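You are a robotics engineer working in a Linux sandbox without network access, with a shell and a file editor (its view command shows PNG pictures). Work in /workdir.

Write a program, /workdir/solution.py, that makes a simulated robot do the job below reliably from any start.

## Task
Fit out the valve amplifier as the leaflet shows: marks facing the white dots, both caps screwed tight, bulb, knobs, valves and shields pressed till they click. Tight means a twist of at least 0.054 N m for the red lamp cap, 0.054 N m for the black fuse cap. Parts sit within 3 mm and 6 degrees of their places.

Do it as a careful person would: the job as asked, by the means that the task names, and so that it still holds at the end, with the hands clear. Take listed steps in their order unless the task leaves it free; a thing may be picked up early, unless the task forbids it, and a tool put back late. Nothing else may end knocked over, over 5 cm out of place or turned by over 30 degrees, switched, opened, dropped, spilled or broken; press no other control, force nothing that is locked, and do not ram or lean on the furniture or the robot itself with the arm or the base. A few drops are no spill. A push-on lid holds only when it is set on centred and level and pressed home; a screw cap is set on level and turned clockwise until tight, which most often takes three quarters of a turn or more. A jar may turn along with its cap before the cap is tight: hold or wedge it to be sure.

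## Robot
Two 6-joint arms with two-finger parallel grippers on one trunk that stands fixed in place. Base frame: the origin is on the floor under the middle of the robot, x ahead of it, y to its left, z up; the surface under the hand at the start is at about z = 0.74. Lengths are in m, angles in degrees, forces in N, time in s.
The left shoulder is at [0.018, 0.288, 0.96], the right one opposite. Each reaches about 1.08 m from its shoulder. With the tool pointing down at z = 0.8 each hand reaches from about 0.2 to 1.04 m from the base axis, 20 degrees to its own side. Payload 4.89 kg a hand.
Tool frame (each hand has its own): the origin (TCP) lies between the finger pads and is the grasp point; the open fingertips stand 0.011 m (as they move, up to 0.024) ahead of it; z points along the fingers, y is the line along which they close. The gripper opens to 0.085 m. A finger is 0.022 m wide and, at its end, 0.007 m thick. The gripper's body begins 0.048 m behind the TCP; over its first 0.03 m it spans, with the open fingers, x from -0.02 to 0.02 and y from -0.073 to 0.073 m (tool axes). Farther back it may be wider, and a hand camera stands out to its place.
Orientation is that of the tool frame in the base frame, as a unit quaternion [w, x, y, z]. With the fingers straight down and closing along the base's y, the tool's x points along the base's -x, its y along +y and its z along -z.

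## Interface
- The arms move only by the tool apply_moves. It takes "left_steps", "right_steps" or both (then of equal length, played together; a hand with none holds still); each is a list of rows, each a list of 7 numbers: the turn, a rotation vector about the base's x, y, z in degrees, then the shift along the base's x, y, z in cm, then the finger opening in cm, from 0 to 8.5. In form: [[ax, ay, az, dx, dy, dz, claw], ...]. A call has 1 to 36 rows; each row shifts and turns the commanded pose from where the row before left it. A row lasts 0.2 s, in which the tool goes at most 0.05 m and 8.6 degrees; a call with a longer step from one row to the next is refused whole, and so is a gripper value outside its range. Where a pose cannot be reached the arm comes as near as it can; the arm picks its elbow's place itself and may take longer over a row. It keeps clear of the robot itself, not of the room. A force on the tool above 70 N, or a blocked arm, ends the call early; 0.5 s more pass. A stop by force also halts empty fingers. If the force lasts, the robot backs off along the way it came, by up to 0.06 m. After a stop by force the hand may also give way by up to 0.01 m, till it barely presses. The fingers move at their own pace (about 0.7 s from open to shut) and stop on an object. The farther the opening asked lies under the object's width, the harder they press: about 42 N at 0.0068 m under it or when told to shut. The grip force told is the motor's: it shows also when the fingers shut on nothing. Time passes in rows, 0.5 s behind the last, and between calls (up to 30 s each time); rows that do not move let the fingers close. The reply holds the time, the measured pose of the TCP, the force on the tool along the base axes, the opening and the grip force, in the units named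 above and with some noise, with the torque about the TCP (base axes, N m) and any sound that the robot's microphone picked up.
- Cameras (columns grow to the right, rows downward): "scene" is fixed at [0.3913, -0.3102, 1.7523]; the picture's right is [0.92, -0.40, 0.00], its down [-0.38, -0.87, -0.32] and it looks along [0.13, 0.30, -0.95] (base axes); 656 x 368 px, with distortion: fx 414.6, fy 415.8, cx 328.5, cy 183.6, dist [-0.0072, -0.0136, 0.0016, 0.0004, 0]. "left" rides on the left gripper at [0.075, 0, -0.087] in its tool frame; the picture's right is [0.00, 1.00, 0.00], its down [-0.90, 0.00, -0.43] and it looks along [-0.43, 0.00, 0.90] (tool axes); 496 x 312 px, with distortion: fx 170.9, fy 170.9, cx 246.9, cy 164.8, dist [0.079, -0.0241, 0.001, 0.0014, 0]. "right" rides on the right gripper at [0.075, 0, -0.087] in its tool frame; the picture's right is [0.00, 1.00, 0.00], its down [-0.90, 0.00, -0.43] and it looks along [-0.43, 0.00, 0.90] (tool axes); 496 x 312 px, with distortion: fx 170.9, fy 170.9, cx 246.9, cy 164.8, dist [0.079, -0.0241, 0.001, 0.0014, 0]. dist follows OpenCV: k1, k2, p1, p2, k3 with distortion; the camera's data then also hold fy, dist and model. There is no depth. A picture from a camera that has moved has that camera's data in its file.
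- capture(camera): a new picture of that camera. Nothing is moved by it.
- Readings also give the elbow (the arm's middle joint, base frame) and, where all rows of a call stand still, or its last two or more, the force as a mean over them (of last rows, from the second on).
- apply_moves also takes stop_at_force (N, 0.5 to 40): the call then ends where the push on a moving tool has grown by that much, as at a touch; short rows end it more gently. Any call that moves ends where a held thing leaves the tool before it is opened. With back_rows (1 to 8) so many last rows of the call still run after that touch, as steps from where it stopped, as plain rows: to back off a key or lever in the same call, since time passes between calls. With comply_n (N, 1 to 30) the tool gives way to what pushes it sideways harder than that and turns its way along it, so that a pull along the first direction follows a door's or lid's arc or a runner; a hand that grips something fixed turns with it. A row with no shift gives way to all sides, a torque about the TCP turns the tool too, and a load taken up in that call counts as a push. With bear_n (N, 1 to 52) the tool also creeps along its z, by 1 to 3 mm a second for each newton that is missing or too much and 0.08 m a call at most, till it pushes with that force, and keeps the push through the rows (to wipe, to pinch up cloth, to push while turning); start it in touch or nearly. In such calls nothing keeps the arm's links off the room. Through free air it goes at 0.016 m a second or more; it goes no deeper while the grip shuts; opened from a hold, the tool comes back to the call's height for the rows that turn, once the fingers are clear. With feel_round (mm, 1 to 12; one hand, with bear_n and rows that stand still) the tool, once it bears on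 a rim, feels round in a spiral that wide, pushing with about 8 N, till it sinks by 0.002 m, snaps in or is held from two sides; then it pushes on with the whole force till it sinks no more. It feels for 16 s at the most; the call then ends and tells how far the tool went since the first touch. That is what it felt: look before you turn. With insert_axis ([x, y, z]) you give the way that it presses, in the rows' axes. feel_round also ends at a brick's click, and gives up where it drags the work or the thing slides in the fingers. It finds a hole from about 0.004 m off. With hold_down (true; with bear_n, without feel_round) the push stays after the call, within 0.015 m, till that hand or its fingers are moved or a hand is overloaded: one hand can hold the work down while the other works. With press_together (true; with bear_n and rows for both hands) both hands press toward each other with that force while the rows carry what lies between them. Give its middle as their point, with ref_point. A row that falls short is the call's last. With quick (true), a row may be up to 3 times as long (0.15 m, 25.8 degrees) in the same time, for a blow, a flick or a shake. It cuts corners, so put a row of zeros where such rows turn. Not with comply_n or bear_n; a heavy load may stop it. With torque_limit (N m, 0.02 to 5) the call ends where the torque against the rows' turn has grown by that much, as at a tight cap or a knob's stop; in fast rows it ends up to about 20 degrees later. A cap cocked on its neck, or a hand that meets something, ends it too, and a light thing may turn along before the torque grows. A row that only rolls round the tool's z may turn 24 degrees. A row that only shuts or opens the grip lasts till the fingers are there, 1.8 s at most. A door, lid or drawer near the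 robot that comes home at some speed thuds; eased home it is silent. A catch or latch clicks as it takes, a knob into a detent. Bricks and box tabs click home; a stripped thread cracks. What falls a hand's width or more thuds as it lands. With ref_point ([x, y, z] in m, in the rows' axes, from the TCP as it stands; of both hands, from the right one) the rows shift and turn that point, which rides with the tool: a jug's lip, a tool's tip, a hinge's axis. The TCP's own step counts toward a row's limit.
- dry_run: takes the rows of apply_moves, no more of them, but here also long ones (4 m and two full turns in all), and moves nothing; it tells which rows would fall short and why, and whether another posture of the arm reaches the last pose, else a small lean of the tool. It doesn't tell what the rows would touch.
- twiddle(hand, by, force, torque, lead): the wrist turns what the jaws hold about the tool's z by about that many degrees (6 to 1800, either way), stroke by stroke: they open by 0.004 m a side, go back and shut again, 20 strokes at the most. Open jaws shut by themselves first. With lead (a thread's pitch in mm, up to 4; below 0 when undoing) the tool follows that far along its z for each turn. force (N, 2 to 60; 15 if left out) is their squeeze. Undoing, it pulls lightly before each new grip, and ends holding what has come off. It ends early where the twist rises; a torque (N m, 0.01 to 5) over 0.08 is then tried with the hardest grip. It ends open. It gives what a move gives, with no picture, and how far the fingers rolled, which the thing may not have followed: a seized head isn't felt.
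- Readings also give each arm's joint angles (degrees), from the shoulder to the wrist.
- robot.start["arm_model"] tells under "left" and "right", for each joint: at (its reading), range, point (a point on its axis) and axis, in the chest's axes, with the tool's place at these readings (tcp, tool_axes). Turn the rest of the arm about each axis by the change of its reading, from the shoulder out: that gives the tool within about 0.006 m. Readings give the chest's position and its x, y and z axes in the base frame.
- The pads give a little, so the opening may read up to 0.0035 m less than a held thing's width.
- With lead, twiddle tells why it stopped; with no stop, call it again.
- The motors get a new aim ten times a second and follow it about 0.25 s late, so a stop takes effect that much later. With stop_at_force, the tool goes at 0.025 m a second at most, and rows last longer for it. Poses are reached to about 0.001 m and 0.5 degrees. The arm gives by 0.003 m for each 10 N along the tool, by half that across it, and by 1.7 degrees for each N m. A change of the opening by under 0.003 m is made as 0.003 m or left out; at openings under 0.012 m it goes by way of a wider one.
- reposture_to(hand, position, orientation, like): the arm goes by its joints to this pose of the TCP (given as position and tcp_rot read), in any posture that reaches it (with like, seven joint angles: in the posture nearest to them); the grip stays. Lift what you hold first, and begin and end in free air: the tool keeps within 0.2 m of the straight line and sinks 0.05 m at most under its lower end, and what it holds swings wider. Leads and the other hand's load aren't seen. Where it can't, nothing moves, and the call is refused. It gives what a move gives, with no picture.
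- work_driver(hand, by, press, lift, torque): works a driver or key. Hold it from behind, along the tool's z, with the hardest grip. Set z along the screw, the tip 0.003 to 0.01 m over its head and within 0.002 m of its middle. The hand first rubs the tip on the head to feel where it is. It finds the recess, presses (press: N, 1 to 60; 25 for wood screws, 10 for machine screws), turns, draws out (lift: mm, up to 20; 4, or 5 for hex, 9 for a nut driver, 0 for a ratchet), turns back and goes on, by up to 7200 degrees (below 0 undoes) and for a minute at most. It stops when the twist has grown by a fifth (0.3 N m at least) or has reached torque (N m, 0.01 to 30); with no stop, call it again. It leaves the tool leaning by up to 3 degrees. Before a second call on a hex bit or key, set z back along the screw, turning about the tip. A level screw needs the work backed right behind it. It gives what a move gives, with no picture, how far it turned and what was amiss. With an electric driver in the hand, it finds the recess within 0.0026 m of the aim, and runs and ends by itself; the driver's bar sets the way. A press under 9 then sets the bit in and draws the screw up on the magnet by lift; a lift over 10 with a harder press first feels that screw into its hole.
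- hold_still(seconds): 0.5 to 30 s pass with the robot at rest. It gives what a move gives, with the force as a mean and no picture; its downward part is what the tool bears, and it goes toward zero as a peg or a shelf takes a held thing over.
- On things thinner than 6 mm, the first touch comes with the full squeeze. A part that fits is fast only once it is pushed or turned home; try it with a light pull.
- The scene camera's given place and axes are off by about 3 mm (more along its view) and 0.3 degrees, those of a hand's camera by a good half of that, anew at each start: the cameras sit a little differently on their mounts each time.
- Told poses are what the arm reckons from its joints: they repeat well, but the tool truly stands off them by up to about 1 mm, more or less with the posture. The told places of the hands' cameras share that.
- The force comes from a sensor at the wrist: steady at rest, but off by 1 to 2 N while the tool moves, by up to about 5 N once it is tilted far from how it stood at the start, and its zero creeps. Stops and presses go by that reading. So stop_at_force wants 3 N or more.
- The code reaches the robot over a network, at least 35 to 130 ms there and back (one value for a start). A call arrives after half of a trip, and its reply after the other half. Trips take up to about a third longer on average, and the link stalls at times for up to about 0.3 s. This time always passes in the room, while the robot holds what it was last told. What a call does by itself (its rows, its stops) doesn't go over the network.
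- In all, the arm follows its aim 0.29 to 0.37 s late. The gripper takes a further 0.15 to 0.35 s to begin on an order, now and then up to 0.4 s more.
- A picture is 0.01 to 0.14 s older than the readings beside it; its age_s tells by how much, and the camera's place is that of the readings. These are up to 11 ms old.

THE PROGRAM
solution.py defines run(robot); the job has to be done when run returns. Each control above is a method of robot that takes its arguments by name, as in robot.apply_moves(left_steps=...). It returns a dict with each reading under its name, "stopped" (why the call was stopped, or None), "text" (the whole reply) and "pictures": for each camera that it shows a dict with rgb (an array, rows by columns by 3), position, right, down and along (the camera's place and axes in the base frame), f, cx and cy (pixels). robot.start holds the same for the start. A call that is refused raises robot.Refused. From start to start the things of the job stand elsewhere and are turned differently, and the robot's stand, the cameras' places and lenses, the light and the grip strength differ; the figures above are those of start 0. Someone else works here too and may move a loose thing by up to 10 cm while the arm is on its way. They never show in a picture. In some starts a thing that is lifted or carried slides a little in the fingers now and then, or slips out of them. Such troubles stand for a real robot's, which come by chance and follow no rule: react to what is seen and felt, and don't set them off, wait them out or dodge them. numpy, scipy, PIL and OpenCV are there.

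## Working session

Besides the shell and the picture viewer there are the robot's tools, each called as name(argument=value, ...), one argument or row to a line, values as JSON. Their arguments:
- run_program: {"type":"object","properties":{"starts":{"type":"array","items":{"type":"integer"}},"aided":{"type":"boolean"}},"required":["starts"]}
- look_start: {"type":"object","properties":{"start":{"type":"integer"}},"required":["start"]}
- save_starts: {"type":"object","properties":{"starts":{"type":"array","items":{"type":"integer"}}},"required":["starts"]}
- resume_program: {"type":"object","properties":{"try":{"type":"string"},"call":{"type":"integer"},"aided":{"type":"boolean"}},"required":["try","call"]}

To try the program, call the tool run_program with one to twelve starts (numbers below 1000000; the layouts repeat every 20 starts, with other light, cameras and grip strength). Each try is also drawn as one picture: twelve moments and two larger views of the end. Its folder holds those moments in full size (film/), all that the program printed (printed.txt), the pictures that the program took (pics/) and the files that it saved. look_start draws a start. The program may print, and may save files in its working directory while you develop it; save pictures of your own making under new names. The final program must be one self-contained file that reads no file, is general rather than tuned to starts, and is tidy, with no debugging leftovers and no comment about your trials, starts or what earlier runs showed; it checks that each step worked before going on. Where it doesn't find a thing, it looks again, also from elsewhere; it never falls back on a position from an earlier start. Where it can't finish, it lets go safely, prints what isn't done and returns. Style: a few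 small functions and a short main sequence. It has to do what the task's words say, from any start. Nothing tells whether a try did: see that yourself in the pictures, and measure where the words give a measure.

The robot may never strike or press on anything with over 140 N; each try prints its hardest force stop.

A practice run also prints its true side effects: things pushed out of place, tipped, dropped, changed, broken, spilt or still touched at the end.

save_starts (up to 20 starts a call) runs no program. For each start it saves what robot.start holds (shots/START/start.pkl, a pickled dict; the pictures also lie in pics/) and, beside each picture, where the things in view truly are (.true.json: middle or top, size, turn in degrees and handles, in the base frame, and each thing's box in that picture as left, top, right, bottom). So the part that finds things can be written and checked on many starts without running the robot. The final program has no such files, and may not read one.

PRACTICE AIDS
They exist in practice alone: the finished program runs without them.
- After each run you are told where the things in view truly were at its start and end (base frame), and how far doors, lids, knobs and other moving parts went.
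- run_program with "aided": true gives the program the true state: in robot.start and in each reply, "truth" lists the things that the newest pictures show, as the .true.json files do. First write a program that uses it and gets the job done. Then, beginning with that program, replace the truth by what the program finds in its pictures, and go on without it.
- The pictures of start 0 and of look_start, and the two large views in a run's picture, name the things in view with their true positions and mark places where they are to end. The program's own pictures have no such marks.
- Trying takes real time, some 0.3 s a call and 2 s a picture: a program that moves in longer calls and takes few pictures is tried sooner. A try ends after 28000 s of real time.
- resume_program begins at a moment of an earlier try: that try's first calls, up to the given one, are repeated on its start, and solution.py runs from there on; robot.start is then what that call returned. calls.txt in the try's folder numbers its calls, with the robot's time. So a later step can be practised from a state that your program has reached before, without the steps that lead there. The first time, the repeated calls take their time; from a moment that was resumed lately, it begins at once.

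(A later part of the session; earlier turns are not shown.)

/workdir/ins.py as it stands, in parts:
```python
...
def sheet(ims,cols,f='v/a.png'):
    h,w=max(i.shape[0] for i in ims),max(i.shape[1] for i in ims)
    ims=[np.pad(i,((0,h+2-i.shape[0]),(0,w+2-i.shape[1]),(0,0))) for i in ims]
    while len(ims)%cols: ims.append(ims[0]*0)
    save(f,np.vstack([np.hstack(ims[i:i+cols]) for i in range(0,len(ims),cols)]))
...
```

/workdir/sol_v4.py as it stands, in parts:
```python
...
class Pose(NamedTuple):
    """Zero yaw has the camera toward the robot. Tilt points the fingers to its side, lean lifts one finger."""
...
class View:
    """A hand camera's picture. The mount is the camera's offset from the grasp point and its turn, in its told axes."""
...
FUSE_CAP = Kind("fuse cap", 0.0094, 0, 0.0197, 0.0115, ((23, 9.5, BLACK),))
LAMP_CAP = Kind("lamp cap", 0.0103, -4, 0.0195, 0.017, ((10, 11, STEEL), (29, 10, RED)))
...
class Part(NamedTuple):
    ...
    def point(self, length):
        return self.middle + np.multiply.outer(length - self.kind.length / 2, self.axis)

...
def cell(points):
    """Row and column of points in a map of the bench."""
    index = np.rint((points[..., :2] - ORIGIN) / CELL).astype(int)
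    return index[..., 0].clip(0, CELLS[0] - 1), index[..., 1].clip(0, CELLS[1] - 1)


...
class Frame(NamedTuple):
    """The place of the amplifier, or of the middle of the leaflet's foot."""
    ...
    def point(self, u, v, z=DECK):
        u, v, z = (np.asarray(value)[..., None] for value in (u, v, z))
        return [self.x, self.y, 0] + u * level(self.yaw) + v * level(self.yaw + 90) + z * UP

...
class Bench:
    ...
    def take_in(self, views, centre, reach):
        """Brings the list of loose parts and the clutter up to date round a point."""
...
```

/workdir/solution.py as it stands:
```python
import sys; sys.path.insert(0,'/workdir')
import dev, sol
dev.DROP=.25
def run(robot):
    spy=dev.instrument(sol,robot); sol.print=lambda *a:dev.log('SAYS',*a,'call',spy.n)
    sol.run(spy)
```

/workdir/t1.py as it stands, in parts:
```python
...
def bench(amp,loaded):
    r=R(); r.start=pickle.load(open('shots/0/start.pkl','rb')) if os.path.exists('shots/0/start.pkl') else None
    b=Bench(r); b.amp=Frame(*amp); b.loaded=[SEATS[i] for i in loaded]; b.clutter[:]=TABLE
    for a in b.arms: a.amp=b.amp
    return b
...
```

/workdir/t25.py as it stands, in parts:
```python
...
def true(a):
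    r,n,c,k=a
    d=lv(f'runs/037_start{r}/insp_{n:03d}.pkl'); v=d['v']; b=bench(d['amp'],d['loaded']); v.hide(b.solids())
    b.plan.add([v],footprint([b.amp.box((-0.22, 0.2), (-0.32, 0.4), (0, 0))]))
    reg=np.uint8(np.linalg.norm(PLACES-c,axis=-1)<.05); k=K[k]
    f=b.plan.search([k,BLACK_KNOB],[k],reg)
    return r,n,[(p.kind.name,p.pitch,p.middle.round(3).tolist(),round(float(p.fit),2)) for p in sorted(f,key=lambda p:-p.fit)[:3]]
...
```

```bash
cd /workdir && cat src/5_hands.py
```

```text
# ---------------------------------------------------------------- picking up

class Grasp(NamedTuple):
    """A part as it rests, and the pose in which an arm takes it with fingers that close to a width."""
    arm: Arm
    part: Part
    pose: Pose
    width: float
    opening: float

    def in_tool(self, points):
        return (points - self.pose.at) @ self.pose.axes

    @property
    def foot(self):
        return self.in_tool(self.part.point(0))

    def moved(self, place, angle):
        """The same grasp of the part at rest in another place. One that has toppled is tipped over on the way."""
        part, pose = self.part, self.pose
        tipped = part.toppled and pose.tilt > 40
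        laid = at_rest(part.kind, place, angle, part.kind.pitch if tipped else part.pitch)
        yaw = angle + (90 + part.pitch if tipped and part.stands else pose.yaw - part.heading)
        pose = Pose(laid.middle + 0.004 * tipped * UP, yaw, pose.tilt - 75 * tipped, pose.lean)
        return self._replace(part=laid, pose=pose.carrying(self.in_tool(part.middle)))


def fingers_at(tips, width, *angles):
    return Pose(tips, *angles).carrying([0, 0, fingertip(width)])


def across(part, length, spare, turn, *angles):
    """Fingers on both sides of a part, with their lowest corner just over the ground and well below its middle.

    Turned askew, they bring a lying part into line as they close.
    """
    kind, aim = part.kind, Pose(part.point(length), part.heading + turn, *angles)
    sine, cosine = np.abs(level(90 - turn * (abs(part.pitch) < 90))[:2])
    opening = (2 * kind.radius + 0.022 * sine) / cosine + spare
    down, (along, aside) = aim._replace(tilt=0).axes[:, 2], np.abs(aim.axes[2, :2])
    for ground in DECK + np.array([0.002, 0.0072, 0.0124]) if part.on_deck else [RACK if part.aloft else TABLE]:
        depth = min(aim.at[2] - ground, 0.017) - 0.0006 - aside * (opening / 2 + 0.008)
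        tips = aim.at + (0.011 * along - depth) / down[2] * down
        if depth > 0.0023 and opening < WIDE:
            yield fingers_at(tips, kind.width, *aim[1:]), kind.width, opening


def ways_to_fit(part, spare):
    """Poses, widths and openings of the grasps in which a part can be stood on its foot."""
    kind = part.kind
    if abs(part.pitch) == 90:
        tips = part.point(kind.hold if kind.length < 0.05 else kind.length - 0.024)
        flats = sorted(wrap(part.heading + 22.5 + np.arange(0, 360, 45)), key=abs)
        for tilt, yaw in product((0, 8, 15, -15, 24), flats):
            pose = fingers_at(tips + abs(tilt) / 10000 * UP, kind.width, yaw, tilt)
            yield pose, kind.width, kind.width + 0.001 + spare
        return
    for shift, tilt in product([0, -0.004, 0.004] if kind.length > 0.05 else [0], (45, 52, 38)):
        yield from across(part, kind.hold + shift, spare, 0, tilt)


def ways_to_tip(part, spare):
    """Poses, widths and openings of the grasps in which a toppled part can be tipped over."""
    for turn, tilt in product(range(0, 360, 45) if abs(part.pitch) == 90 else [0], (45, 52)):
        yield from across(part, 0.6 * part.kind.length, spare, turn, tilt)


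def by_the_ends(part, spare):
    """Fingers on both ends of a short lying part."""
    kind = part.kind
    ways = product((0, 7, 14), np.arange(-0.008, 0.009, 0.002), (0, 5, -5, 10, -10), (90, -90))
    for tilt, aside, skew, turn in sorted(ways, key=lambda way: np.abs(way) @ [1, 2000, 1, 0]):
        if abs(aside) + abs(np.radians(skew)) * kind.length / 2 < 0.0085:
            tips = part.middle + (0.001 + tilt / 5000 - kind.height) * UP + aside * level(part.heading + 90)
            yield fingers_at(tips, kind.length, part.heading + turn + skew, tilt), kind.length, kind.length + spare


def ways_to_shift(part, spare):
    """Poses, widths and openings of the grasps in which a part can be put down elsewhere, the plainest first."""
    kind = part.kind
    if abs(part.pitch) == 90:
        yield from [] if part.in_wood else ways_to_fit(part, spare)
        return
    shifts = [0, 0.12, -0.12, 0.24, -0.24] if kind.length > 0.05 else [0]
    ways = product((0, 7, 14, -14, 25, -25), (0, 4, -4, 9, -9, 15, -15, 22, -22), shifts, (0, 180))
    for tilt, lean, shift, turn in sorted(ways, key=lambda way: np.abs(way) @ [1, 2, 50, 0]):
        yield from across(part, kind.length * (0.5 + shift), spare, turn, tilt, lean)
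    if kind.length < 0.06:
        yield from by_the_ends(part, spare)
        return
    for skew, tilt, lean, turn in product((15, -15, 30, -30, 40, -40, 50, -50), (0, 14), (0, 4, -4, 8, -8), (0, 180)):
        yield from across(part, kind.length / 2, spare, turn + skew, tilt, lean)


def seat_pose(grasp, seat, obstacles):
    """The pose that has a grasped part at home in its seat, or None."""
    amp, part = grasp.arm.amp, grasp.part
    tilt = grasp.pose.tilt + part.pitch - 90
    turns = [grasp.pose.yaw - part.heading] if part.kind in KNOBS else [0, 15, -15, 30, -30, 50, -50]
    poses = [Pose(amp.point(seat.u, seat.v, seat.home), amp.yaw + turn, tilt).carrying(grasp.foot) for turn in turns]
    return next(iter(obstacles.free(grasp.arm, poses, grasp.width + 0.008)), None)


def find_grasp(bench, part, care, seat=None):
    """A grasp with so much spare opening and margin. Given a seat, one that reaches it, or tips a toppled part."""
    spare, margin = care
    around, at_seat = Obstacles(bench.heights(part), margin), seat and Obstacles(bench.heights(part, seat), 0.002)
    ways = ways_to_shift if not seat else ways_to_tip if part.toppled else ways_to_fit
    watcher = bench.watcher(part)
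    for arm in sorted(bench.arms, key=lambda arm: (arm is not watcher, np.linalg.norm(arm.base - part.middle))):
        for grasp in (Grasp(arm, part, *way) for way in ways(part, spare)):
            if (around.free(arm, [grasp.pose], grasp.opening)
                    and (ways is not ways_to_fit or seat_pose(grasp, seat, at_seat))):
                return grasp
    return None


def pick_up(bench, grasp):
    arm, part, pose = grasp[:3]
    arm.opening = grasp.opening
    bench.travel(arm, pose.raised(0.045))
    arm.settle(pose.raised(0.045))
    if not arm.move(pose.raised(0.004), step=0.005, stop_at_force=6):
        arm.move(pose)
        arm.settle(pose)
        arm.grip(grasp.width - 0.007)
        shift = (arm.pose.at - pose.at) @ pose.axes * [1, 0, 1] @ pose.axes.T
        arm.held = grasp._replace(pose=pose._replace(at=pose.at + shift, tilt=arm.pose.tilt))
    if not arm.holds:
        arm.held = None
        arm.grip(grasp.opening)
        arm.move(pose.raised(0.045), step=0.01)
        bench.missed.append(part)
        inspect(bench, part, arm, 0.11)
        raise Trouble(f"the fingers did not find the {part.kind.name}")
    bench.remove(part)
    arm.move(arm.pose.raised(0.03), step=0.01)
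    check_hold(arm)


def check_hold(arm):
    if not arm.holds:
        raise Trouble(f"the {arm.held.part.kind.name} has left the fingers")


def let_go(arm, rise=0.04):
    arm.grip(arm.width + 0.008)
    arm.held = None
    arm.move(arm.pose.raised(rise), step=0.015)


def find_room(bench, held):
    """A grasp moved to a place in the open, and turned so that its part can be taken up for its seat."""
    heights = bench.heights()
    seat = next(seat for seat in SEATS if seat.kind is held.part.kind and seat not in bench.loaded)
    clearance = CELL * cv2.distanceTransform(bench.table * (heights < TABLE + 0.001), cv2.DIST_L2, 3)
    merit = clearance.clip(0, 0.06) - 0.05 * np.linalg.norm(PLACES - bench.amp.point(-0.15, 0)[:2], axis=-1)
    around = Obstacles(heights, 0.006)
    for _ in range(25):
        place = PLACES[peak(merit)]
        merit[np.linalg.norm(PLACES - place, axis=-1) < 0.025] = -1
        for laid in (held.moved(place, angle) for angle in (180, 135, -135, 90, -90, 45, -45)):
            spine = laid.part.point(np.linspace(0, seat.kind.length, 9))
            if (clearance[cell(spine)].min() > seat.kind.radius + 0.012
                    and around.free(held.arm, [laid.pose.raised(0.002)], held.opening)
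                    and (laid.part.toppled != held.part.toppled or find_grasp(bench, laid.part, ROOMY, seat))):
                return laid
    return None


def lay_aside(bench, arm):
    """Puts the part in the hand down in the open, or else back where it was."""
    room = find_room(bench, arm.held)
    laid = room or arm.held
    bench.travel(arm, laid.pose.raised(0.04))
    if not arm.move(laid.pose.raised(0.008), step=0.005, stop_at_force=6):
        arm.lower(0.016, 3)
    let_go(arm)
    bench.laid = laid.part
    bench.candidates += [laid.part] * laid.part.stands
    inspect(bench, laid.part, arm)
    if not room:
        raise Trouble("there is no room on the mat")


def ways_to_nudge(part):
    """A lying part's shift, and where the shut fingertips start and end that roll it aside or push it along."""
    kind, along, side = part.kind, level(part.heading), level(part.heading + 90)
    top = part.point(0.35 * kind.length if kind is POWER else kind.length / 2) + kind.radius * UP
    for shift in (0.006 * side, -0.006 * side):
        yield shift, top, top + 2 * shift
    for way, length, aside in product((along, -along), (0.03, 0.06, 0.1), (0, 0.004, -0.004, 0.008, -0.008)):
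        behind = part.middle - (kind.length / 2 + 0.015) * way + aside * side + (0.003 - kind.height) * UP
        yield length * way, behind, behind + (length + 0.006) * way


def find_nudge(bench, part):
    """The nudge that wins a part the most room for the least way: the arm, the shift, and the first and last pose."""
    if abs(part.pitch) == 90:
        return None
    heights, radius = bench.heights(part), part.kind.radius
    obstacles = Obstacles(heights, 0.002)
    floor = bench.table * (heights < part.middle[2] - 0.002) * (heights > part.middle[2] - radius - 0.003)
    gaps = (CELL * cv2.distanceTransform(floor, cv2.DIST_L2, 3) - radius).clip(None, 0.03)
    body = part.point(np.linspace(radius / 2, part.kind.length - radius / 2, 12))
    now = gaps[cell(body)]

    def merit(shift):
        passed = gaps[cell(body + np.linspace(0, 1, 12)[:, None, None] * shift)]
        blocked = passed.min() <= min(now.min(), 0) - 0.003
        return -1 if blocked else (passed[-1] - now).mean() - 0.05 * np.linalg.norm(shift)

    for shift, *tips in sorted(ways_to_nudge(part), key=lambda way: -merit(way[0])):
        for arm in sorted(bench.arms, key=lambda arm: np.linalg.norm(arm.base - part.middle)):
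            for turn, tilt in product((0, 180, 90, -90, 45, -45, 135, -135), (0, 10)) if merit(shift) > 0 else ():
                poses = [fingers_at(point, 0, heading(shift) + turn, tilt) for point in np.linspace(*tips, 6)]
                if len(obstacles.free(arm, poses, 0)) == len(poses):
                    return arm, shift, poses[0], poses[-1]
    return None


def nudge(bench, part):
    """Gets a lying part out from what it lies against."""
    found = find_nudge(bench, part)
    if not found:
        bench.missed.append(part)
        inspect(bench, part)
        raise Trouble(f"the {part.kind.name} is out of reach")
    arm, shift, start, end = found
    arm.opening = 0
    bench.travel(arm, start.raised(0.03))
    arm.settle(start.raised(0.03))
    if np.linalg.norm(shift) < 0.01:
        arm.lower(0.036, 3)
        arm.rows([[0, 0, 0, *(shift / 5)]] * 10 + [np.zeros(6)] * 3, bear_n=3)
    elif not arm.move(start, step=0.002, stop_at_force=4):
        arm.move(end, step=0.003, stop_at_force=5)
    arm.move(arm.pose.raised(0.03), step=0.002)
    inspect(bench, part._replace(middle=part.middle + shift), arm, 0.11)


ROOMY, CLOSE, TIGHT, BRUSHING = (0.014, 0.004), (0.008, 0.002), (0.005, 0), (0.005, -0.002)


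def choose_grasp(bench, parts, seat):
    """The best grasp of any of some parts, and whether it leads straight to the seat."""
    for care, direct in ((ROOMY, True), (CLOSE, True), (ROOMY, False), (CLOSE, False), (TIGHT, True), (TIGHT, False)):
        for part in parts:
            awkward = not part.toppled and not part.in_wood and (part.aloft or bench.misses(part))
            grasp = not (direct and awkward) and find_grasp(bench, part, care, direct and seat)
            if grasp:
                return grasp, direct and not part.toppled
    for other in bench.parts:
        if other.kind is not seat.kind and any(other.overlaps(part, 1.5) for part in parts):
            grasp = find_grasp(bench, other, CLOSE)
            if grasp:
                return grasp, False
    return None if find_nudge(bench, parts[0]) else find_grasp(bench, parts[0], BRUSHING), False


def fetch(bench, seat, surveys):
    """Brings a part for a seat into a hand, shifting it or its neighbours first where it must. Returns that arm."""
    for _ in range(16):
        parts = [part for part in bench.parts if part.kind is seat.kind and (part.fit > 0.7 or not surveys)]
        parts = [part for part in parts if part.on_deck] or parts
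        parts.sort(key=lambda part: (not bench.watcher(part), -part.fit))
        if not parts:
            if not surveys:
                break
            bench.missed = bench.missed if surveys[1:] else []
            survey(bench, surveys.pop())
            continue
        grasp, direct = choose_grasp(bench, parts, seat)
        part = grasp.part if grasp else parts[0]
        if not bench.watcher(part) or grasp and grasp.arm is not bench.watcher(part):
            inspect(bench, part, grasp and grasp.arm)
        elif not grasp:
            nudge(bench, part)
            if part.on_deck:
                search_deck(bench, part.kind)
        else:
            pick_up(bench, grasp)
            if direct:
                return grasp.arm
            lay_aside(bench, grasp.arm)
    raise Trouble(f"no {seat.kind.name} could be picked up")
```

```bash
cd /workdir && cat src/2_parts.py; cat t1.py | head -60; cat ins.py | head -60; cat res_exp.py
```

```text
# ---------------------------------------------------------------- the parts

# Tones against the mat: brightness in the middle and at the edge, redness, blueness, and glints.
BLACK = (-0.52, -1.1, 0.03, -0.01, 0.05)
GLASS = (-0.56, -0.5, 0, -0.02, 0.1)
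PINS = (-0.55, -0.1, 0.03, -0.05, 0.2)
GETTER = (-0.05, -0.23, 0.05, -0.01, 0.14)
STEEL = (0.62, -0.25, 0.02, 0, 0.02)
BRICK = (-0.2, -0.62, 0.77, -0.14, 0.04)
RED = (-0.4, -0.6, 1.1, -0.03, 0.05)
CREAM = (0.54, 0.1, 0.06, -0.14, 0.05)
WHITE = (0.55, 0.25, 0.03, -0.06, 0.06)
BRASS = (-0.2, -0.3, 0.15, -0.46, 0.13)
SLIM = (0.1, 0, 0.02, -0.06, 0.25)
HOLE = (-1, -0.6, 0.03, -0.01, 0.02)
TONE_WEIGHTS = np.float32([1, 1.5, 1.5, 2.5])

# Brightness of the upper end of a standing valve or fuse and of both ends of a shield, at shares of their
# radius (of 8 mm for the fuse).
SHARES = (0, 0.3, 0.6, 0.85, 1, 1.13)
DOME = (0.78, 0.53, 0.2, -0.1, -0.13, -0.06)
SPOT = (0.75, 0.65, 0.05, -0.05, -0.05, -0.05)
WASHER = (-1.2, -1, 0.7, 0.7, 0.25, -0.07)
RIM = (np.nan, np.nan, -0.1, -0.15, 0.5, -0.05)


class Kind(NamedTuple):
    """A kind of part. Its bands are (end, radius, tone) in mm from the foot.

    At rest on the mat its middle is at a height and its axis has a pitch. The fingers find it so
    wide, and their tips go to the hold, a length from the foot.
    """
    name: str
    height: float
    pitch: float
    width: float
    hold: float
    bands: tuple

    @property
    def length(self):
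        return self.bands[-1][0] / 1000

    @property
    def radius(self):
        return max(band[1] for band in self.bands) / 1000


FUSE = Kind("fuse", 0.003, 0, 0.0062, 0.02, ((32, 3, SLIM),))
BULB = Kind("bulb", 0.0051, 3, 0.0105, 0.0105, ((13, 4.5, BRASS), (27, 5.5, WHITE)))
FUSE_CAP = Kind("fuse cap", 0.0094, 0, 0.0197, 0.0115, ((23, 9.5, BLACK),))
LAMP_CAP = Kind("lamp cap", 0.0103, -4, 0.0195, 0.017, ((10, 11, STEEL), (29, 10, RED)))
CREAM_KNOB = Kind("cream knob", 0.009, 90, 0.0183, 0.006, ((3.5, 12.7, CREAM), (18, 9.6, CREAM)))
BLACK_KNOB = Kind("black knob", 0.009, 90, 0.0183, 0.006, ((3.5, 12.7, BLACK), (18, 9.6, BLACK)))
SMALL = Kind("small valve", 0.0104, 0, 0.021, 0.027, ((8.5, 7, PINS), (45.5, 10.4, GLASS), (53, 6.5, GETTER)))
SHIELD = Kind("shield", 0.0145, 0, 0.0283, 0.034, ((59, 14.3, STEEL),))
RECTIFIER = Kind("rectifier", 0.0164, 0, 0.0324, 0.056,
                 ((7.5, 10, PINS), (34, 16, BRICK), (83, 16.3, GLASS), (93, 9.5, GETTER)))
POWER = Kind("power valve", 0.0156, -2, 0.0283, 0.052,
             ((10, 10, PINS), (36, 16, BLACK), (73, 14.2, GLASS), (81, 9, GETTER)))
KNOBS = (CREAM_KNOB, BLACK_KNOB)
TOPPLED_PITCHES = (*product(KNOBS, (-9, -90)), (FUSE_CAP, 90), (FUSE_CAP, -90), (LAMP_CAP, 90))

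# What shows of a part that is upside down, as a ring: its radius and half its width in mm, and its tone.
UNDERSIDES = {CREAM_KNOB: (8, 5.7, CREAM), BLACK_KNOB: (0, 4.2, HOLE), FUSE_CAP: (0, 8.5, HOLE)}


class Part(NamedTuple):
    """The heading is that from foot to head; of an upright knob, that of its mark."""
    kind: Kind
    middle: np.ndarray
    heading: float
    pitch: float
    fit: float = 1.0

    @property
    def axis(self):
        return np.cos(np.radians(self.pitch)) * level(self.heading) + np.sin(np.radians(self.pitch)) * UP

    @property
    def stands(self):
        """Whether it is a long part on its end."""
        return abs(self.pitch) == 90 and self.kind.length > 0.03

    @property
    def in_wood(self):
        """Whether it stands in the fuse's block or in the rack."""
        return self.stands and self.middle[2] > TABLE + self.kind.length / 2 + 0.003

    @property
    def toppled(self):
        return self.pitch != self.kind.pitch and not self.in_wood and self.kind is not FUSE

    @property
    def aloft(self):
        """Whether it has come to rest on the rack or on the amplifier."""
        return self.middle[2] > RACK and not self.stands

    @property
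    def on_deck(self):
        return self.aloft and self.middle[2] > DECK + 0.002

    def raised(self, by):
        return self._replace(middle=self.middle + by * UP)

    def point(self, length):
        return self.middle + np.multiply.outer(length - self.kind.length / 2, self.axis)

    def solids(self):
        """Points round both ends of each band."""
        side = level(self.heading + 90)
        ring = level(np.arange(0, 360, 30))[:, :2] @ [side, np.cross(self.axis, side)]
        starts = [0, *(band[0] for band in self.kind.bands)]
        return [np.concatenate([self.point(length / 1000) + radius / 1000 * ring for length in (start, end)])
                for start, (end, radius, _) in zip(starts, self.kind.bands)]

    def distance(self, point):
        return np.hypot(*(self.middle - point)[:2])

    def overlaps(self, other, scale=0.72):
        spines = [part.point(np.linspace(part.kind.radius, part.kind.length - part.kind.radius, 12))[:, :2]
                  for part in (self, other)]
        gap = np.linalg.norm(spines[0][:, None] - spines[1], axis=-1).min()
        return gap < scale * (self.kind.radius + other.kind.radius)


def at_rest(kind, place, angle, pitch, fit=1.0):
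    height = kind.height if pitch == kind.pitch else kind.length / 2 if abs(pitch) == 90 else 0.011
    return Part(kind, at_height(place[:2], TABLE + height), angle, pitch, fit)


@lru_cache(maxsize=400)
def pattern(kind, pitch, angle, step):
    """A part as it looks from above with its shadow, and the weight of each point."""
    size = int((np.hypot(kind.length / 2, kind.radius) + 0.006) / step)
    offsets = 1000 * step * grid(*[np.arange(-size, size + 1)] * 2)
    along, across = offsets @ level(angle)[:2] + 500 * kind.length, np.abs(offsets @ level(angle + 90)[:2])
    bands, upright = kind.bands, abs(pitch) == 90
    if upright:
        ring, *face = UNDERSIDES[kind] if pitch < 0 else (0, 1000 * kind.radius, bands[-1][2])
        bands = [(1000 * kind.length, *face)]
        along, across = 500 * kind.length, np.abs(np.linalg.norm(offsets, axis=-1) - ring)
    tone, cover, gloss, gap, start = 0, 0, 0, np.inf, 0
    for end, radius, (middle, edge, *colour) in bands:
        inside = np.minimum(np.minimum(along - start, end - along), radius - across)
        share, outward = (inside / 3 + 0.5).clip(0, 1), np.minimum(across / radius, 1) ** 2
        tone = tone + share[..., None] * np.stack(np.broadcast_arrays(middle + (edge - middle) * outward, *colour), -1)
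        cover, gloss, gap, start = cover + share, gloss + share * (1 - outward), np.minimum(gap, -inside), end
    tone[..., 0] -= (1 - cover) * (0.12 if upright else 0.35) * np.exp(-gap.clip(0) / 5)
    weight = ((7 - gap) / 4).clip(0, 1) * ((1 - 1.5 * gloss).clip(0.05) if (kind, pitch) == (BLACK_KNOB, 90) else 1)
    return (tone * TONE_WEIGHTS).astype(np.float32), (weight / weight.sum()).astype(np.float32)


def match(tones, kind, pitch, angles, step):
    """For each point of a picture from above, how well a part fits there (1 at best), and its best heading."""
    def mean(image, weight):
        return cv2.filter2D(image, -1, weight, borderType=cv2.BORDER_CONSTANT)

    tones, angles, fits = tones * TONE_WEIGHTS, angles[:1] if abs(pitch) == 90 else angles, []
    layers, power = cv2.split(tones), (tones ** 2).sum(-1)
    for angle in angles:
        tone, weight = pattern(kind, pitch, angle, step)
        light, own = mean(layers[0], weight), (tone[..., 0] * weight).sum()
        shared = sum(mean(layer, weight * tone[..., i]) for i, layer in enumerate(layers)) - 0.8 * light * own
        total = mean(power, weight) + (tone ** 2 * weight[..., None]).sum() - 0.8 * (light ** 2 + own ** 2)
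        fits.append(2 * shared / total)
    return np.max(fits, 0), angles[np.argmax(fits, 0)]


def assign(candidates, kinds):
    """The candidates that fit best, none on top of another and no more of a kind than is in the list."""
    if not candidates:
        return []
    each = np.eye(len(candidates))
    clashes = [each[i] + each[j] for i, a in enumerate(candidates) for j, b in enumerate(candidates[:i])
               if a.distance(b.middle) < 0.09 and a.overlaps(b)]
    same_kind = [[other.kind is part.kind for other in candidates] for part in candidates]
    limits = [1] * len(clashes) + [kinds.count(part.kind) for part in candidates]
    gains = np.array([np.log(0.4 / (1 - part.fit)) * part.kind.length * part.kind.radius for part in candidates])
    chosen = milp(-1e6 * gains, integrality=1, bounds=(0, 1),
                  constraints=LinearConstraint(np.array(clashes + same_kind, float), ub=limits)).x
    return [part for part, taken in zip(candidates, chosen) if taken > 0.5]


def find_mark(view, knob):
    """The heading of the line on a knob's top, if there is one. It may run a little beside the middle."""
    angles, aside, out = np.arange(0, 360, 2.0), np.linspace(-0.003, 0.003, 25), np.linspace(0.001, 0.0085, 12)
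    points = (knob.point(knob.kind.length) + level(angles + 90)[:, None, None] * aside[:, None, None]
              + level(angles)[:, None, None] * out[:, None])
    light, = view.sample(points.reshape(len(angles), -1, 3), np.log(view.rgb.mean(-1) + 12))
    light = light.reshape(points.shape[:3]) * (1 if knob.kind is BLACK_KNOB else -1)
    ridge = (light[:, 7:-7] - np.maximum(light[:, :-14], light[:, 14:])).mean(-1).max(-1)
    return heading((ridge - 0.8 * ridge.max()).clip(0) @ level(angles)) if ridge.max() > 0.2 else None


def like_getter(view, valve, end):
    """How much an end of a small valve looks like its smooth purple head rather than its row of pins."""
    points = valve.middle + end * np.linspace(0.018, 0.026, 17)[:, None] * valve.axis
    points = points + np.linspace(-0.008, 0.008, 33)[:, None, None] * level(valve.heading + 90)
    tone, = view.sample(points, np.log(view.rgb + 12))
    light = tone.mean((1, 2))
    return (tone[6:-6] @ [1, -2, 1]).mean() - 0.15 * np.abs(light[4:-4] - (light[:-8] + light[8:]) / 2).mean()
from ins import *
import os
class R: pass
import sol
def bench(amp,loaded):
    r=R(); r.start=pickle.load(open('shots/0/start.pkl','rb')) if os.path.exists('shots/0/start.pkl') else None
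    b=Bench(r); b.amp=Frame(*amp); b.loaded=[SEATS[i] for i in loaded]; b.clutter[:]=TABLE
    for a in b.arms: a.amp=b.amp
    return b
if __name__=='__main__':
  for n in (15,16,17):
    for amp in [(0.596,-0.09,0),(0.5967,-0.0893,0.1),(0.6955,0.1105,-.1)]:
        b=bench(amp,range(n+1)); seat=SEATS[n]; k=seat.kind; o=Obstacles(b.heights(seat=seat),0.002)
        for arm in b.arms:
            poses=[fingers_at(arm.amp.point(seat.u,seat.v,seat.home+k.length-.019),k.width+.009,t) for t in (0,12,-12,25,-25,50,-50,90)]
            print(n,arm.side,(1e3*o.room(arm,Pose(*map(np.array,zip(*poses))),k.width+.009)).round())
from sv import *
K={k.kind.name:k.kind for k in SEATS}
def lv(f):
    d=pickle.load(open(f,'rb')); pic,pose,op,at,axes=d['view']
    v=View(pic,Pose(*pose),op,np.zeros(6),None); v.at,v.axes=at,axes; d['v']=v
    d['parts']=[Part(K[p[0]],*p[1:]) for p in d.get('parts',[])]; return d
def crop(v,p,res=.0004,m=.012):
    a=np.arange(-p.kind.length/2-m,p.kind.length/2+m,res); c=np.arange(-p.kind.radius-.006,p.kind.radius+.006,res)
    P=p.middle+a[None,:,None]*level(p.heading)+c[:,None,None]*level(p.heading+90)
    im=cv2.remap(v.rgb,v.project(P).astype(np.float32),None,cv2.INTER_CUBIC); return (im*110/np.median(im[[0,1,-2,-1]])).clip(0,255)
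def sheet(ims,cols,f='v/a.png'):
    h,w=max(i.shape[0] for i in ims),max(i.shape[1] for i in ims)
    ims=[np.pad(i,((0,h+2-i.shape[0]),(0,w+2-i.shape[1]),(0,0))) for i in ims]
    while len(ims)%cols: ims.append(ims[0]*0)
    save(f,np.vstack([np.hstack(ims[i:i+cols]) for i in range(0,len(ims),cols)]))
if __name__=='__main__':
    ims=[]
    for f in sorted(glob.glob(sys.argv[1]+'/insp*.pkl')):
        d=lv(f)
        for p in d['parts']:
            if p.kind.name in sys.argv[2].split(','):
                im=np.ascontiguousarray(crop(d['v'],p)); cv2.putText(im,f.split('start')[1].replace('/insp_',':')[:-4]+f' h{p.heading:.0f}',(2,10),0,.35,(255,255,0),1); ims.append(im)
    sheet(ims[:int(sys.argv[4]) if len(sys.argv)>4 else 99],int(sys.argv[3]))
import sys; sys.path.insert(0,'/workdir')
import dev, sol, numpy as np
from sol import *
CASES=TABLE_OF_CASES
def run(robot):
    t=robot.start['time']; n=CASES[min(CASES,key=lambda x:abs(x-t))]
    spy=dev.instrument(sol,robot); S=sol
    pics={s:robot.capture(camera=s) for s in ('left','right')}
    spy.start={**robot.hold_still(seconds=.5),'pictures':{s:pics[s]['pictures'][s] for s in pics}}
    b=Bench(spy); b.loaded=SEATS[:n]; b.dropped=[SEATS[n].kind]; S.get_ready(b)
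    print(n,S.see_to(b,SEATS[n])); S.stand_clear(b)
```

```bash
cd /workdir && cp sol_v4.py solution.py && cp -r src src_ctx11a && cat > g1.py <<'EOF'
from t1 import *
import sys
def load(f):
    d=pickle.load(open(f,'rb')); vs=[]
    for pic,pose,op,at,axes in d['views']:
        v=View(pic,Pose(*pose),op,np.zeros(6),None); v.at,v.axes=at,axes; vs.append(v)
    return d,vs
if __name__=='__main__':
    ims=[]
    for f in sys.argv[1:]:
        d,vs=load(f); print(d.keys(), d['amp'], d['loaded'] if isinstance(d['loaded'],int) else len(d['loaded']))
        b=bench(d['amp'],d['loaded'] if not isinstance(d['loaded'],int) else range(d['loaded'])); b.leaflet=Frame(*d['leaflet'])
        b.dropped=[FUSE_CAP,LAMP_CAP]
        b.take_in(vs,b.amp.point(0,0),0.5)
        t=b.plan.tones
        im=np.dstack([t[...,0]+t[...,1]*.67,t[...,0]-t[...,1]*.33-t[...,2]*.33,t[...,0]+t[...,2]*.67])
        im=(np.exp(im)*120).clip(0,255)
        e=cv2.morphologyEx(b.table,cv2.MORPH_GRADIENT,np.ones((2,2)))>0
        im[e]=(255,0,255)
        ims.append(im[120:520,100:750][::-1,::-1])
        print([(p.kind.name,p.middle.round(3)[:2].tolist(),round(float(p.fit),2)) for p in b.parts if p.kind in b.dropped])
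        x0=cell(np.array([.6,0]))[0]
        for y in np.arange(-.36,-.56,-.012): print(round(y,3), t[cell(np.array([.62,y]))].round(2))
    sheet(ims,1)
EOF
python3 g1.py runs/056_start603/survey_2.pkl runs/056_start601/survey_2.pkl
```

```text
dict_keys(['views', 'amp', 'leaflet', 'loaded']) (np.float64(0.6453461194240846), np.float64(-0.040239456951333075), np.float64(0.038158478216768266)) 2
[('fuse cap', [0.979, 0.139], 0.69), ('lamp cap', [0.732, -0.271], 0.95)]
-0.36 [-0.01 -0.02 -0.01  0.02]
-0.372 [-0.01  0.01  0.01  0.02]
-0.384 [-0.87  0.16  0.12  0.02]
-0.396 [-0.23  0.26 -0.18  0.04]
-0.408 [-0.22 -0.24 -0.18  0.02]
-0.42 [-0.21 -0.25 -0.18  0.01]
-0.432 [-0.22 -0.24 -0.19  0.01]
-0.444 [-0.18 -0.23 -0.16  0.01]
-0.456 [-0.17 -0.22 -0.16  0.01]
-0.468 [-0.14 -0.19 -0.14  0.01]
-0.48 [-0.11 -0.15 -0.11  0.01]
-0.492 [0. 0. 0. 0.]
-0.504 [0. 0. 0. 0.]
-0.516 [0. 0. 0. 0.]
-0.528 [0. 0. 0. 0.]
-0.54 [0. 0. 0. 0.]
-0.552 [0. 0. 0. 0.]
dict_keys(['views', 'amp', 'leaflet', 'loaded']) (np.float64(0.5956169744290293), np.float64(-0.0899420721726205), np.float64(0.15089867188229739)) 3
[]
-0.36 [ 0.05 -0.01 -0.    0.01]
-0.372 [0.01 0.   0.   0.  ]
-0.384 [ 0.02 -0.    0.01  0.02]
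-0.396 [ 0.   -0.01 -0.01  0.01]
-0.408 [0.   0.01 0.   0.02]
-0.42 [-0.01 -0.   -0.01  0.01]
-0.432 [-0.74  0.28 -0.06  0.  ]
-0.444 [-0.41  0.29 -0.2   0.03]
-0.456 [-0.25 -0.23 -0.19  0.01]
-0.468 [-0.3  -0.23 -0.18  0.01]
-0.48 [-0.3  -0.26 -0.19  0.01]
-0.492 [-0.12 -0.12 -0.09  0.  ]
-0.504 [-0.1  -0.1  -0.07  0.  ]
-0.516 [-0.07 -0.07 -0.05  0.  ]
-0.528 [-0.05 -0.05 -0.03  0.  ]
-0.54 [-0.02 -0.02 -0.02  0.  ]
-0.552 [-0.01 -0.01 -0.01  0.  ]
```

View /workdir/v/a.png

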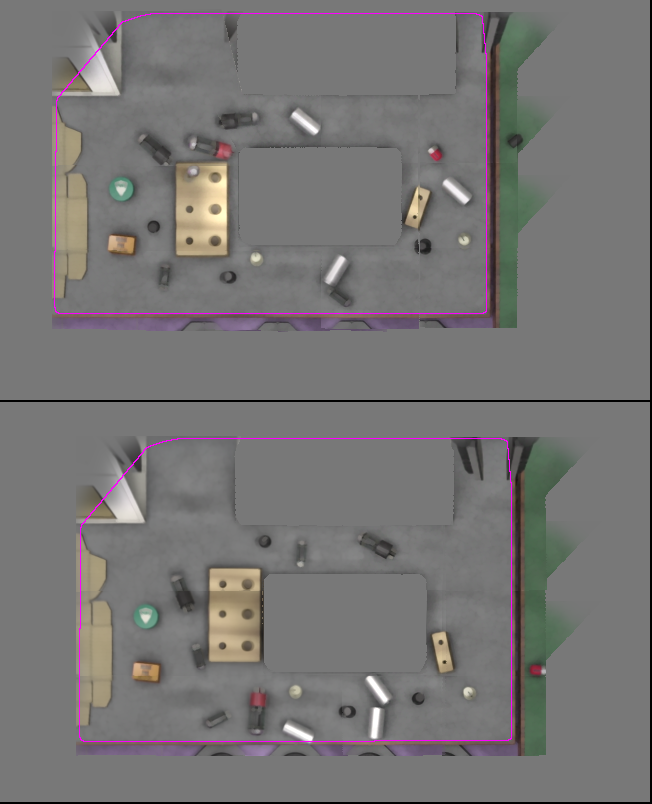

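```bash
cd /workdir && ls runs/056_start601 | head -30; grep -n "lamp" runs/056_start601/log.txt | tail -5 | cut -c1-220; grep -n -i "fuse_cap\|fuse cap" runs/056_start603/log.txt | tail -5 | cut -c1-220; ls runs/050_start504 | head; cat dev.py | head -90
```

```text
calls.txt
deck_004.pkl
deck_005.pkl
deck_008.pkl
deck_011.pkl
deck_014.pkl
deck_017.pkl
deck_020.pkl
deck_023.pkl
deck_024.pkl
deck_025.pkl
deck_026.pkl
deck_027.pkl
deck_028.pkl
deck_029.pkl
deck_032.pkl
deck_035.pkl
deck_039.pkl
deck_042.pkl
deck_045.pkl
deck_048.pkl
deck_051.pkl
deck_054.pkl
deck_058.pkl
deck_061.pkl
deck_064.pkl
deck_067.pkl
deck_070.pkl
deck_072.pkl
deck_078.pkl
458:SAYS Trouble: no lamp cap could be picked up call 370
464:SAYS Trouble: no lamp cap could be picked up call 374
470:SAYS Trouble: no lamp cap could be picked up call 378
473:FAILED lamp cap
1512:SAYS Not done: lamp cap call 1170
350:FAILED fuse cap
621:INSPECT 49 fuse cap [ 0.607 -0.204] h351 fit0.63 PITCH-90 -> 
635:INSPECT 53 fuse cap [ 0.581 -0.205] h359 fit0.65 -> 
639:INSPECT 54 black knob [ 0.542 -0.109] h189 fit0.76 PITCH-9 -> fuse cap [ 0.545 -0.106] h91 fit0.75
779:SAYS Not done: fuse cap, black knob, small valve, small valve, small valve, shield, shield, shield, rectifier, power valve, power valve call 608
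calls.txt
film
film.png
pics
printed.txt
solution.py
import re,sys,pickle,numpy as np,time,traceback,os
np.set_printoptions(precision=4,suppress=True,linewidth=170,legacy='1.25')
LOG=None; STOP=2; DROP=0; RNG=np.random.default_rng()
def log(*a):
    print(*a,file=LOG or sys.stdout)
def extra(t): 
    t=' | '.join(l for l in t.split('\n') if not re.match(r'(time|left_|right_|chest|left joints|right joints)',l))
    t=re.sub(r'; the commanded pose [^|]*','',t)
    t=re.sub(r'stopped in row (\d+) \(\w+ hand\):',r'row\1',t)
    return t.replace('the force on the tool changed by as much as was asked','FSTOP').replace('it sank and bears again, or is held from two sides','SANK')
class Spy:
    def __init__(s,r):
        global LOG
        LOG=open('log.txt','w',buffering=1)
        s.r=r; s.start=r.start; s.Refused=r.Refused; s.truth=r.start.get('truth'); s.n=0; s.t=0; s.drop=False; s.watch=0
    def __getattr__(s,name):
        def f(**k):
            if name=='apply_moves' and s.drop:
                key=[a for a in k if a.endswith('steps')][0]; rows=[list(r) for r in k[key]]; s.drop=False
                j=int(RNG.integers(1,min(15,len(rows))+1)); rows=rows[:j+3]+[[0]*6+rows[-1][6:]]*max(0,j+3-len(rows)); w=rows[-1][6]
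                for r in rows[j-1:]: r[6]=w+1.2
                y=s.r.apply_moves(**{key:rows}); s.n+=1
                x=s.r.apply_moves(**{key:[[0]*6+[w]]*2}); x={**x,'stopped':'test drop'}; s.watch=3
                log('DROP',s.what,f'row {j}/{len(k[key])}',y[key[:-5]+'position'],extra(y['text']),extra(x['text']))
            else: x=getattr(s.r,name)(**k)
            if name=='capture' and s.watch and x.get('truth'):
                s.watch-=1; log('LANDED',[(t['centre'].round(3).tolist(),t['tilt']) for t in map(lambda t:{**t,'centre':np.array(t['centre'])},x['truth']) if t['name']==NAMES[s.what]])
            s.n+=1; s.t=x.get('time',s.t)
            if 'truth' in x: s.truth=x['truth']
            if name=='capture': log(f'  #{s.n} pic',k['camera'],*([list(x),x['text']] if s.n<5 else [])); return x
            if name=='twiddle': log('TWIST',k['torque'],extra(x['text'])[:70],[q for q in x if q[:4] not in('left','righ')] if 'rolled' not in ''.join(x) else '')
            if name=='dry_run': log('  dry',x['text']); return x
            h=k.get('hand') or ('left' if 'left_steps' in k else 'right')
            o={a:b for a,b in k.items() if not a.endswith('steps') and a not in('hand','insert_axis')}
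            log(f'  #{s.n}',h[0].upper(),len(k.get(h+'_steps',[])),o or '','t',x['time'],x[h+'_position'],'F',x[h+'_wrist_force'],'w',x[h+'_gripper_width'],x[h+'_grip_force'],extra(x['text']))
            return x
        return f
NAMES={'fuse':'mains fuse','rectifier':'rectifier valve','power valve':'power valve','small valve':'small valve','shield':'valve shield','lamp cap':'red lamp cap','fuse cap':'black fuse cap','bulb':'pilot bulb','black knob':'black amplifier knob','cream knob':'cream amplifier knob'}
def instrument(S,robot):
    """logs what the program's steps do"""
    spy=Spy(robot); mm=lambda a:(np.asarray(a)*1e3).round(1); st=dict(views=[],n=0)
    def P(p): return f'{p.kind.name} {p.middle[:2].round(3)} h{p.heading:.0f} fit{p.fit:.2f}'+(' wood' if p.in_wood else '')+(f' PITCH{p.pitch}' if p.toppled else '')+' DECK'*bool(p.on_deck)
    def tr(kind,at):
        ts=[t for t in spy.truth or [] if t['name']==NAMES[kind.name] and np.hypot(*(t['centre']-at)[:2])<.02]
        return min(ts,key=lambda t:np.hypot(*(t['centre']-at)[:2])) if ts else None
    def hook(owner,name,pre=None,post=None):
        f=getattr(owner,name,None)
        if not f: return
        def g(*a,**k):
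            if pre: pre(*a,**k)
            r=f(*a,**k)
            if post: post(r,*a,**k)
            return r
        setattr(owner,name,g)
    def keep(tag,v,**k):
        st['n']+=1; pickle.dump(dict(view=(v.picture,tuple(v.pose),v.opening,v.at,v.axes),truth=spy.truth,call=spy.n,**k),open(f'{tag}_{st["n"]:03d}.pkl','wb'))
    def look(v,arm): st['last']=v
    mv=S.Arm.move
    def move(a,*p,**k):
        if len(p)>1 and a.held and RNG.random()<DROP and not st.get('dropped')==id(st.get('seat')): spy.drop=True; spy.what=a.held.part.kind.name; st['dropped']=id(st.get('seat'))
        return mv(a,*p,**k)
    S.Arm.move=move
    hook(S.Arm,'look',post=look)
    hook(S,'calibrate',post=lambda r,b,a:(st.update(b=b),log('CAL',a.side,np.array(a.amp),mm(a.mount[:3]),np.degrees(a.mount[3:]).round(2))))
    hook(S.Bench,'take_in',pre=lambda b,vs,*a:len(vs)>1 and (st.update(sv=st.get('sv',0)+1),pickle.dump(dict(views=[(v.picture,tuple(v.pose),v.opening,v.at,v.axes) for v in vs],amp=tuple(b.amp),leaflet=tuple(b.leaflet),loaded=[S.SEATS.index(x) for x in b.loaded]),open(f'survey_{st["sv"]}.pkl','wb'))))
    hook(S,'survey',post=lambda r,b,*a:log('SURVEY',len(b.parts),'weak:',[P(p) for p in b.parts if p.fit<.72]))
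    def insp(r,b,part,arm=None,reach=0):
        ps=[p for p in b.parts if b.watcher(p)]; o=''
        for p in ps:
            t=tr(p.kind,p.middle); o+=P(p)+(f' err{mm(p.middle-t["centre"])[:2]} yaw{t["yaw"]}' if t else '')
            if t and p.kind in S.KNOBS: o+=f' markerr {S.wrap(p.heading-t["yaw"]-90):.0f}'
        keep('insp',st['last'],amp=tuple(b.amp),parts=[(p.kind.name,*p[1:]) for p in ps],asked=(part.kind.name,*part[1:]),loaded=[S.SEATS.index(x) for x in b.loaded])
        log('INSPECT',f'{st["n"]}',P(part),'->',o)
    hook(S,'inspect',post=insp)
    hook(S,'pick_up',pre=lambda b,g:log('PICK',g.arm.side,P(g.part),f'yaw{g.pose.yaw:.0f} tilt{g.pose.tilt:.0f} open{mm(g.opening)}'),post=lambda r,b,g:log('HELD',g.part.kind.name,mm(g.arm.width),mm(g.arm.held.foot)))
    def stays(r,b):
        v=st['last']; a=b.worker.amp; keep('deck',v,amp=tuple(a),side=v.arm.side,loaded=[S.SEATS.index(x) for x in b.loaded]); log('STAYS',st['n'],r,np.array([np.linalg.norm(v.project(a.point(*S.DOTS[n]))-p) for n,p in S.find_dots(v,a,.006)]).round(1))
    hook(S,'amplifier_stays',post=stays)
    hook(S,'search_deck',post=lambda r,b,k:[log('ONDECK',P(p),(lambda t:t and (mm(p.middle-t['centre']),t['tilt']))(tr(p.kind,p.middle))) for p in b.parts if p.on_deck])
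    hook(S,'lay_aside',pre=lambda b,a:log('LAY',a.held.part.kind.name))
    hook(S,'find_nudge',post=lambda r,b,p:log('ROLL',P(p),r and (r[0].side,mm(r[1]),round(float(r[2].yaw)),r[2].tilt)))
    def true(s,a):
        amp=st['b'].amp; o=np.array([round((amp.x+.004)/.05)*.05-.004+s.u,round((amp.y-.01)/.05)*.05+.01+s.v,0]); t=tr(s.kind,o)
        return f'T({(t["centre"][0]-o[0])*1e3:.0f},{(t["centre"][1]-o[1])*1e3:.0f},{(t["centre"][2]-s.kind.length/2-s.home)*1e3:.0f},{t["tilt"]})' if t else ''
    def mark(r,v,k):
        if k.middle[2]>.78:
            t=tr(k.kind,k.middle); keep('mark',v,knob=(k.kind.name,*k[1:])); log('MARK',st['n'],r and round(r,1),t and t['yaw']+90)
    hook(S,'find_mark',post=mark)
    def foot(a,tag):
        s=st.get('seat'); 
```

```bash
cd /workdir && grep -n "LANDED" runs/056_start601/log.txt | cut -c1-200 | head -8;  grep -n "LANDED\|DROP" runs/056_start603/log.txt | cut -c1-200 | head -8; python3 - <<'EOF'
import pickle,glob,numpy as np
for r,n in (('056_start601','red lamp cap'),('056_start603','black fuse cap')):
    seen=set()
    for f in sorted(glob.glob(f'runs/{r}/*_[0-9][0-9][0-9].pkl')):
        d=pickle.load(open(f,'rb'))
        for t in d.get('truth') or []:
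            if t['name']==n:
                k=(tuple(np.round(t['centre'],3)),t['tilt'])
                if k not in seen: seen.add(k); print(r,f[-12:],k)
EOF
cat runs/050_start504/printed.txt | cut -c1-200 | head -40; ls shots/0; python3 -c "
import json,glob
for f in glob.glob('/workdir/shots/0/pics/*scene*.true.json'):
    d=json.load(open(f)); d=d if isinstance(d,list) else d.get('things',d)
    for t in d: print({k:v for k,v in t.items() if k in('name','centre','size','middle','top')})
" | head -40
```

```text
215:LANDED []
218:LANDED []
222:LANDED []
331:LANDED [([0.503, -0.476, 0.75], 94)]
334:LANDED [([0.503, -0.476, 0.75], 94)]
338:LANDED [([0.503, -0.476, 0.75], 94)]
538:LANDED [([0.54, 0.036, 0.802], 0), ([0.523, -0.105, 0.799], 0)]
542:LANDED [([0.54, 0.036, 0.802], 0), ([0.523, -0.105, 0.799], 0)]
174:DROP fuse cap row 12/36 [0.7291, -0.2313, 0.8949] heard: thud 
180:LANDED []
183:LANDED []
187:LANDED []
511:DROP black knob row 13/22 [0.5777, -0.0338, 0.8695]  
518:LANDED [([0.584, 0.293, 0.749], 0), ([0.545, -0.107, 0.751], 99), ([0.485, 0.142, 0.749], 0)]
521:LANDED [([0.584, 0.293, 0.749], 0), ([0.545, -0.107, 0.751], 99), ([0.485, 0.142, 0.749], 0)]
525:LANDED [([0.584, 0.293, 0.749], 0), ([0.545, -0.107, 0.751], 99), ([0.485, 0.142, 0.749], 0)]
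056_start601 deck_017.pkl ((np.float64(0.543), np.float64(-0.405), np.float64(0.75)), 94)
056_start601 deck_020.pkl ((np.float64(0.503), np.float64(-0.476), np.float64(0.75)), 94)
Trouble: the fuse cap is the wrong way round
Trouble: the arm was stopped on its way: stopped in row 21 (right hand): the held thing left the tool; the commanded pose is now the measured one
Trouble: the fingers did not find the fuse cap
Trouble: no fuse cap could be picked up
Trouble: no fuse cap could be picked up
Trouble: no fuse cap could be picked up
Trouble: no fuse cap could be picked up
Trouble: no fuse cap could be picked up
Trouble: the shield is the wrong way round
Trouble: the shield is not in its seat
Trouble: the fingers did not find the shield
Trouble: the shield is out of reach
Trouble: the fingers did not find the shield
Trouble: the fingers did not find the shield
Trouble: the shield is out of reach
Trouble: the shield is out of reach
Trouble: the shield is out of reach
Trouble: the shield is out of reach
Trouble: the shield is the wrong way round
Trouble: the arm was stopped on its way: stopped in row 5 (left hand): the held thing left the tool; the commanded pose is now the measured one
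Not done: fuse cap, shield
pics
start.pkl
{'name': 'mains fuse', 'centre': [0.547, -0.242, 0.761], 'size': [0.006, 0.006, 0.032]}
{'name': 'small valve', 'centre': [0.788, 0.139, 0.75], 'size': [0.021, 0.021, 0.053]}
{'name': 'valve shield', 'centre': [0.475, -0.303, 0.755], 'size': [0.029, 0.029, 0.059]}
{'name': 'small valve', 'centre': [0.708, 0.316, 0.75], 'size': [0.021, 0.021, 0.053]}
{'name': 'valve shield', 'centre': [0.686, -0.191, 0.755], 'size': [0.029, 0.029, 0.059]}
{'name': 'small valve', 'centre': [0.789, 0.214, 0.75], 'size': [0.021, 0.021, 0.053]}
{'name': 'valve shield', 'centre': [0.617, -0.321, 0.755], 'size': [0.029, 0.029, 0.059]}
{'name': 'power valve', 'centre': [0.507, 0.294, 0.755], 'size': [0.032, 0.032, 0.081]}
{'name': 'power valve', 'centre': [0.44, 0.018, 0.756], 'size': [0.032, 0.032, 0.081]}
{'name': 'rectifier valve', 'centre': [0.494, 0.195, 0.756], 'size': [0.033, 0.033, 0.093]}
{'name': 'cream amplifier knob', 'centre': [0.447, -0.078, 0.749], 'size': [0.026, 0.026, 0.018]}
{'name': 'black amplifier knob', 'centre': [0.646, 0.338, 0.749], 'size': [0.026, 0.026, 0.018]}
{'name': 'black amplifier knob', 'centre': [0.437, -0.235, 0.749], 'size': [0.026, 0.026, 0.018]}
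{'name': 'black amplifier knob', 'centre': [0.44, 0.243, 0.749], 'size': [0.026, 0.026, 0.018]}
{'name': 'cream amplifier knob', 'centre': [0.502, -0.129, 0.749], 'size': [0.026, 0.026, 0.018]}
{'name': 'pilot bulb', 'centre': [0.567, -0.186, 0.745], 'size': [0.011, 0.011, 0.027]}
```

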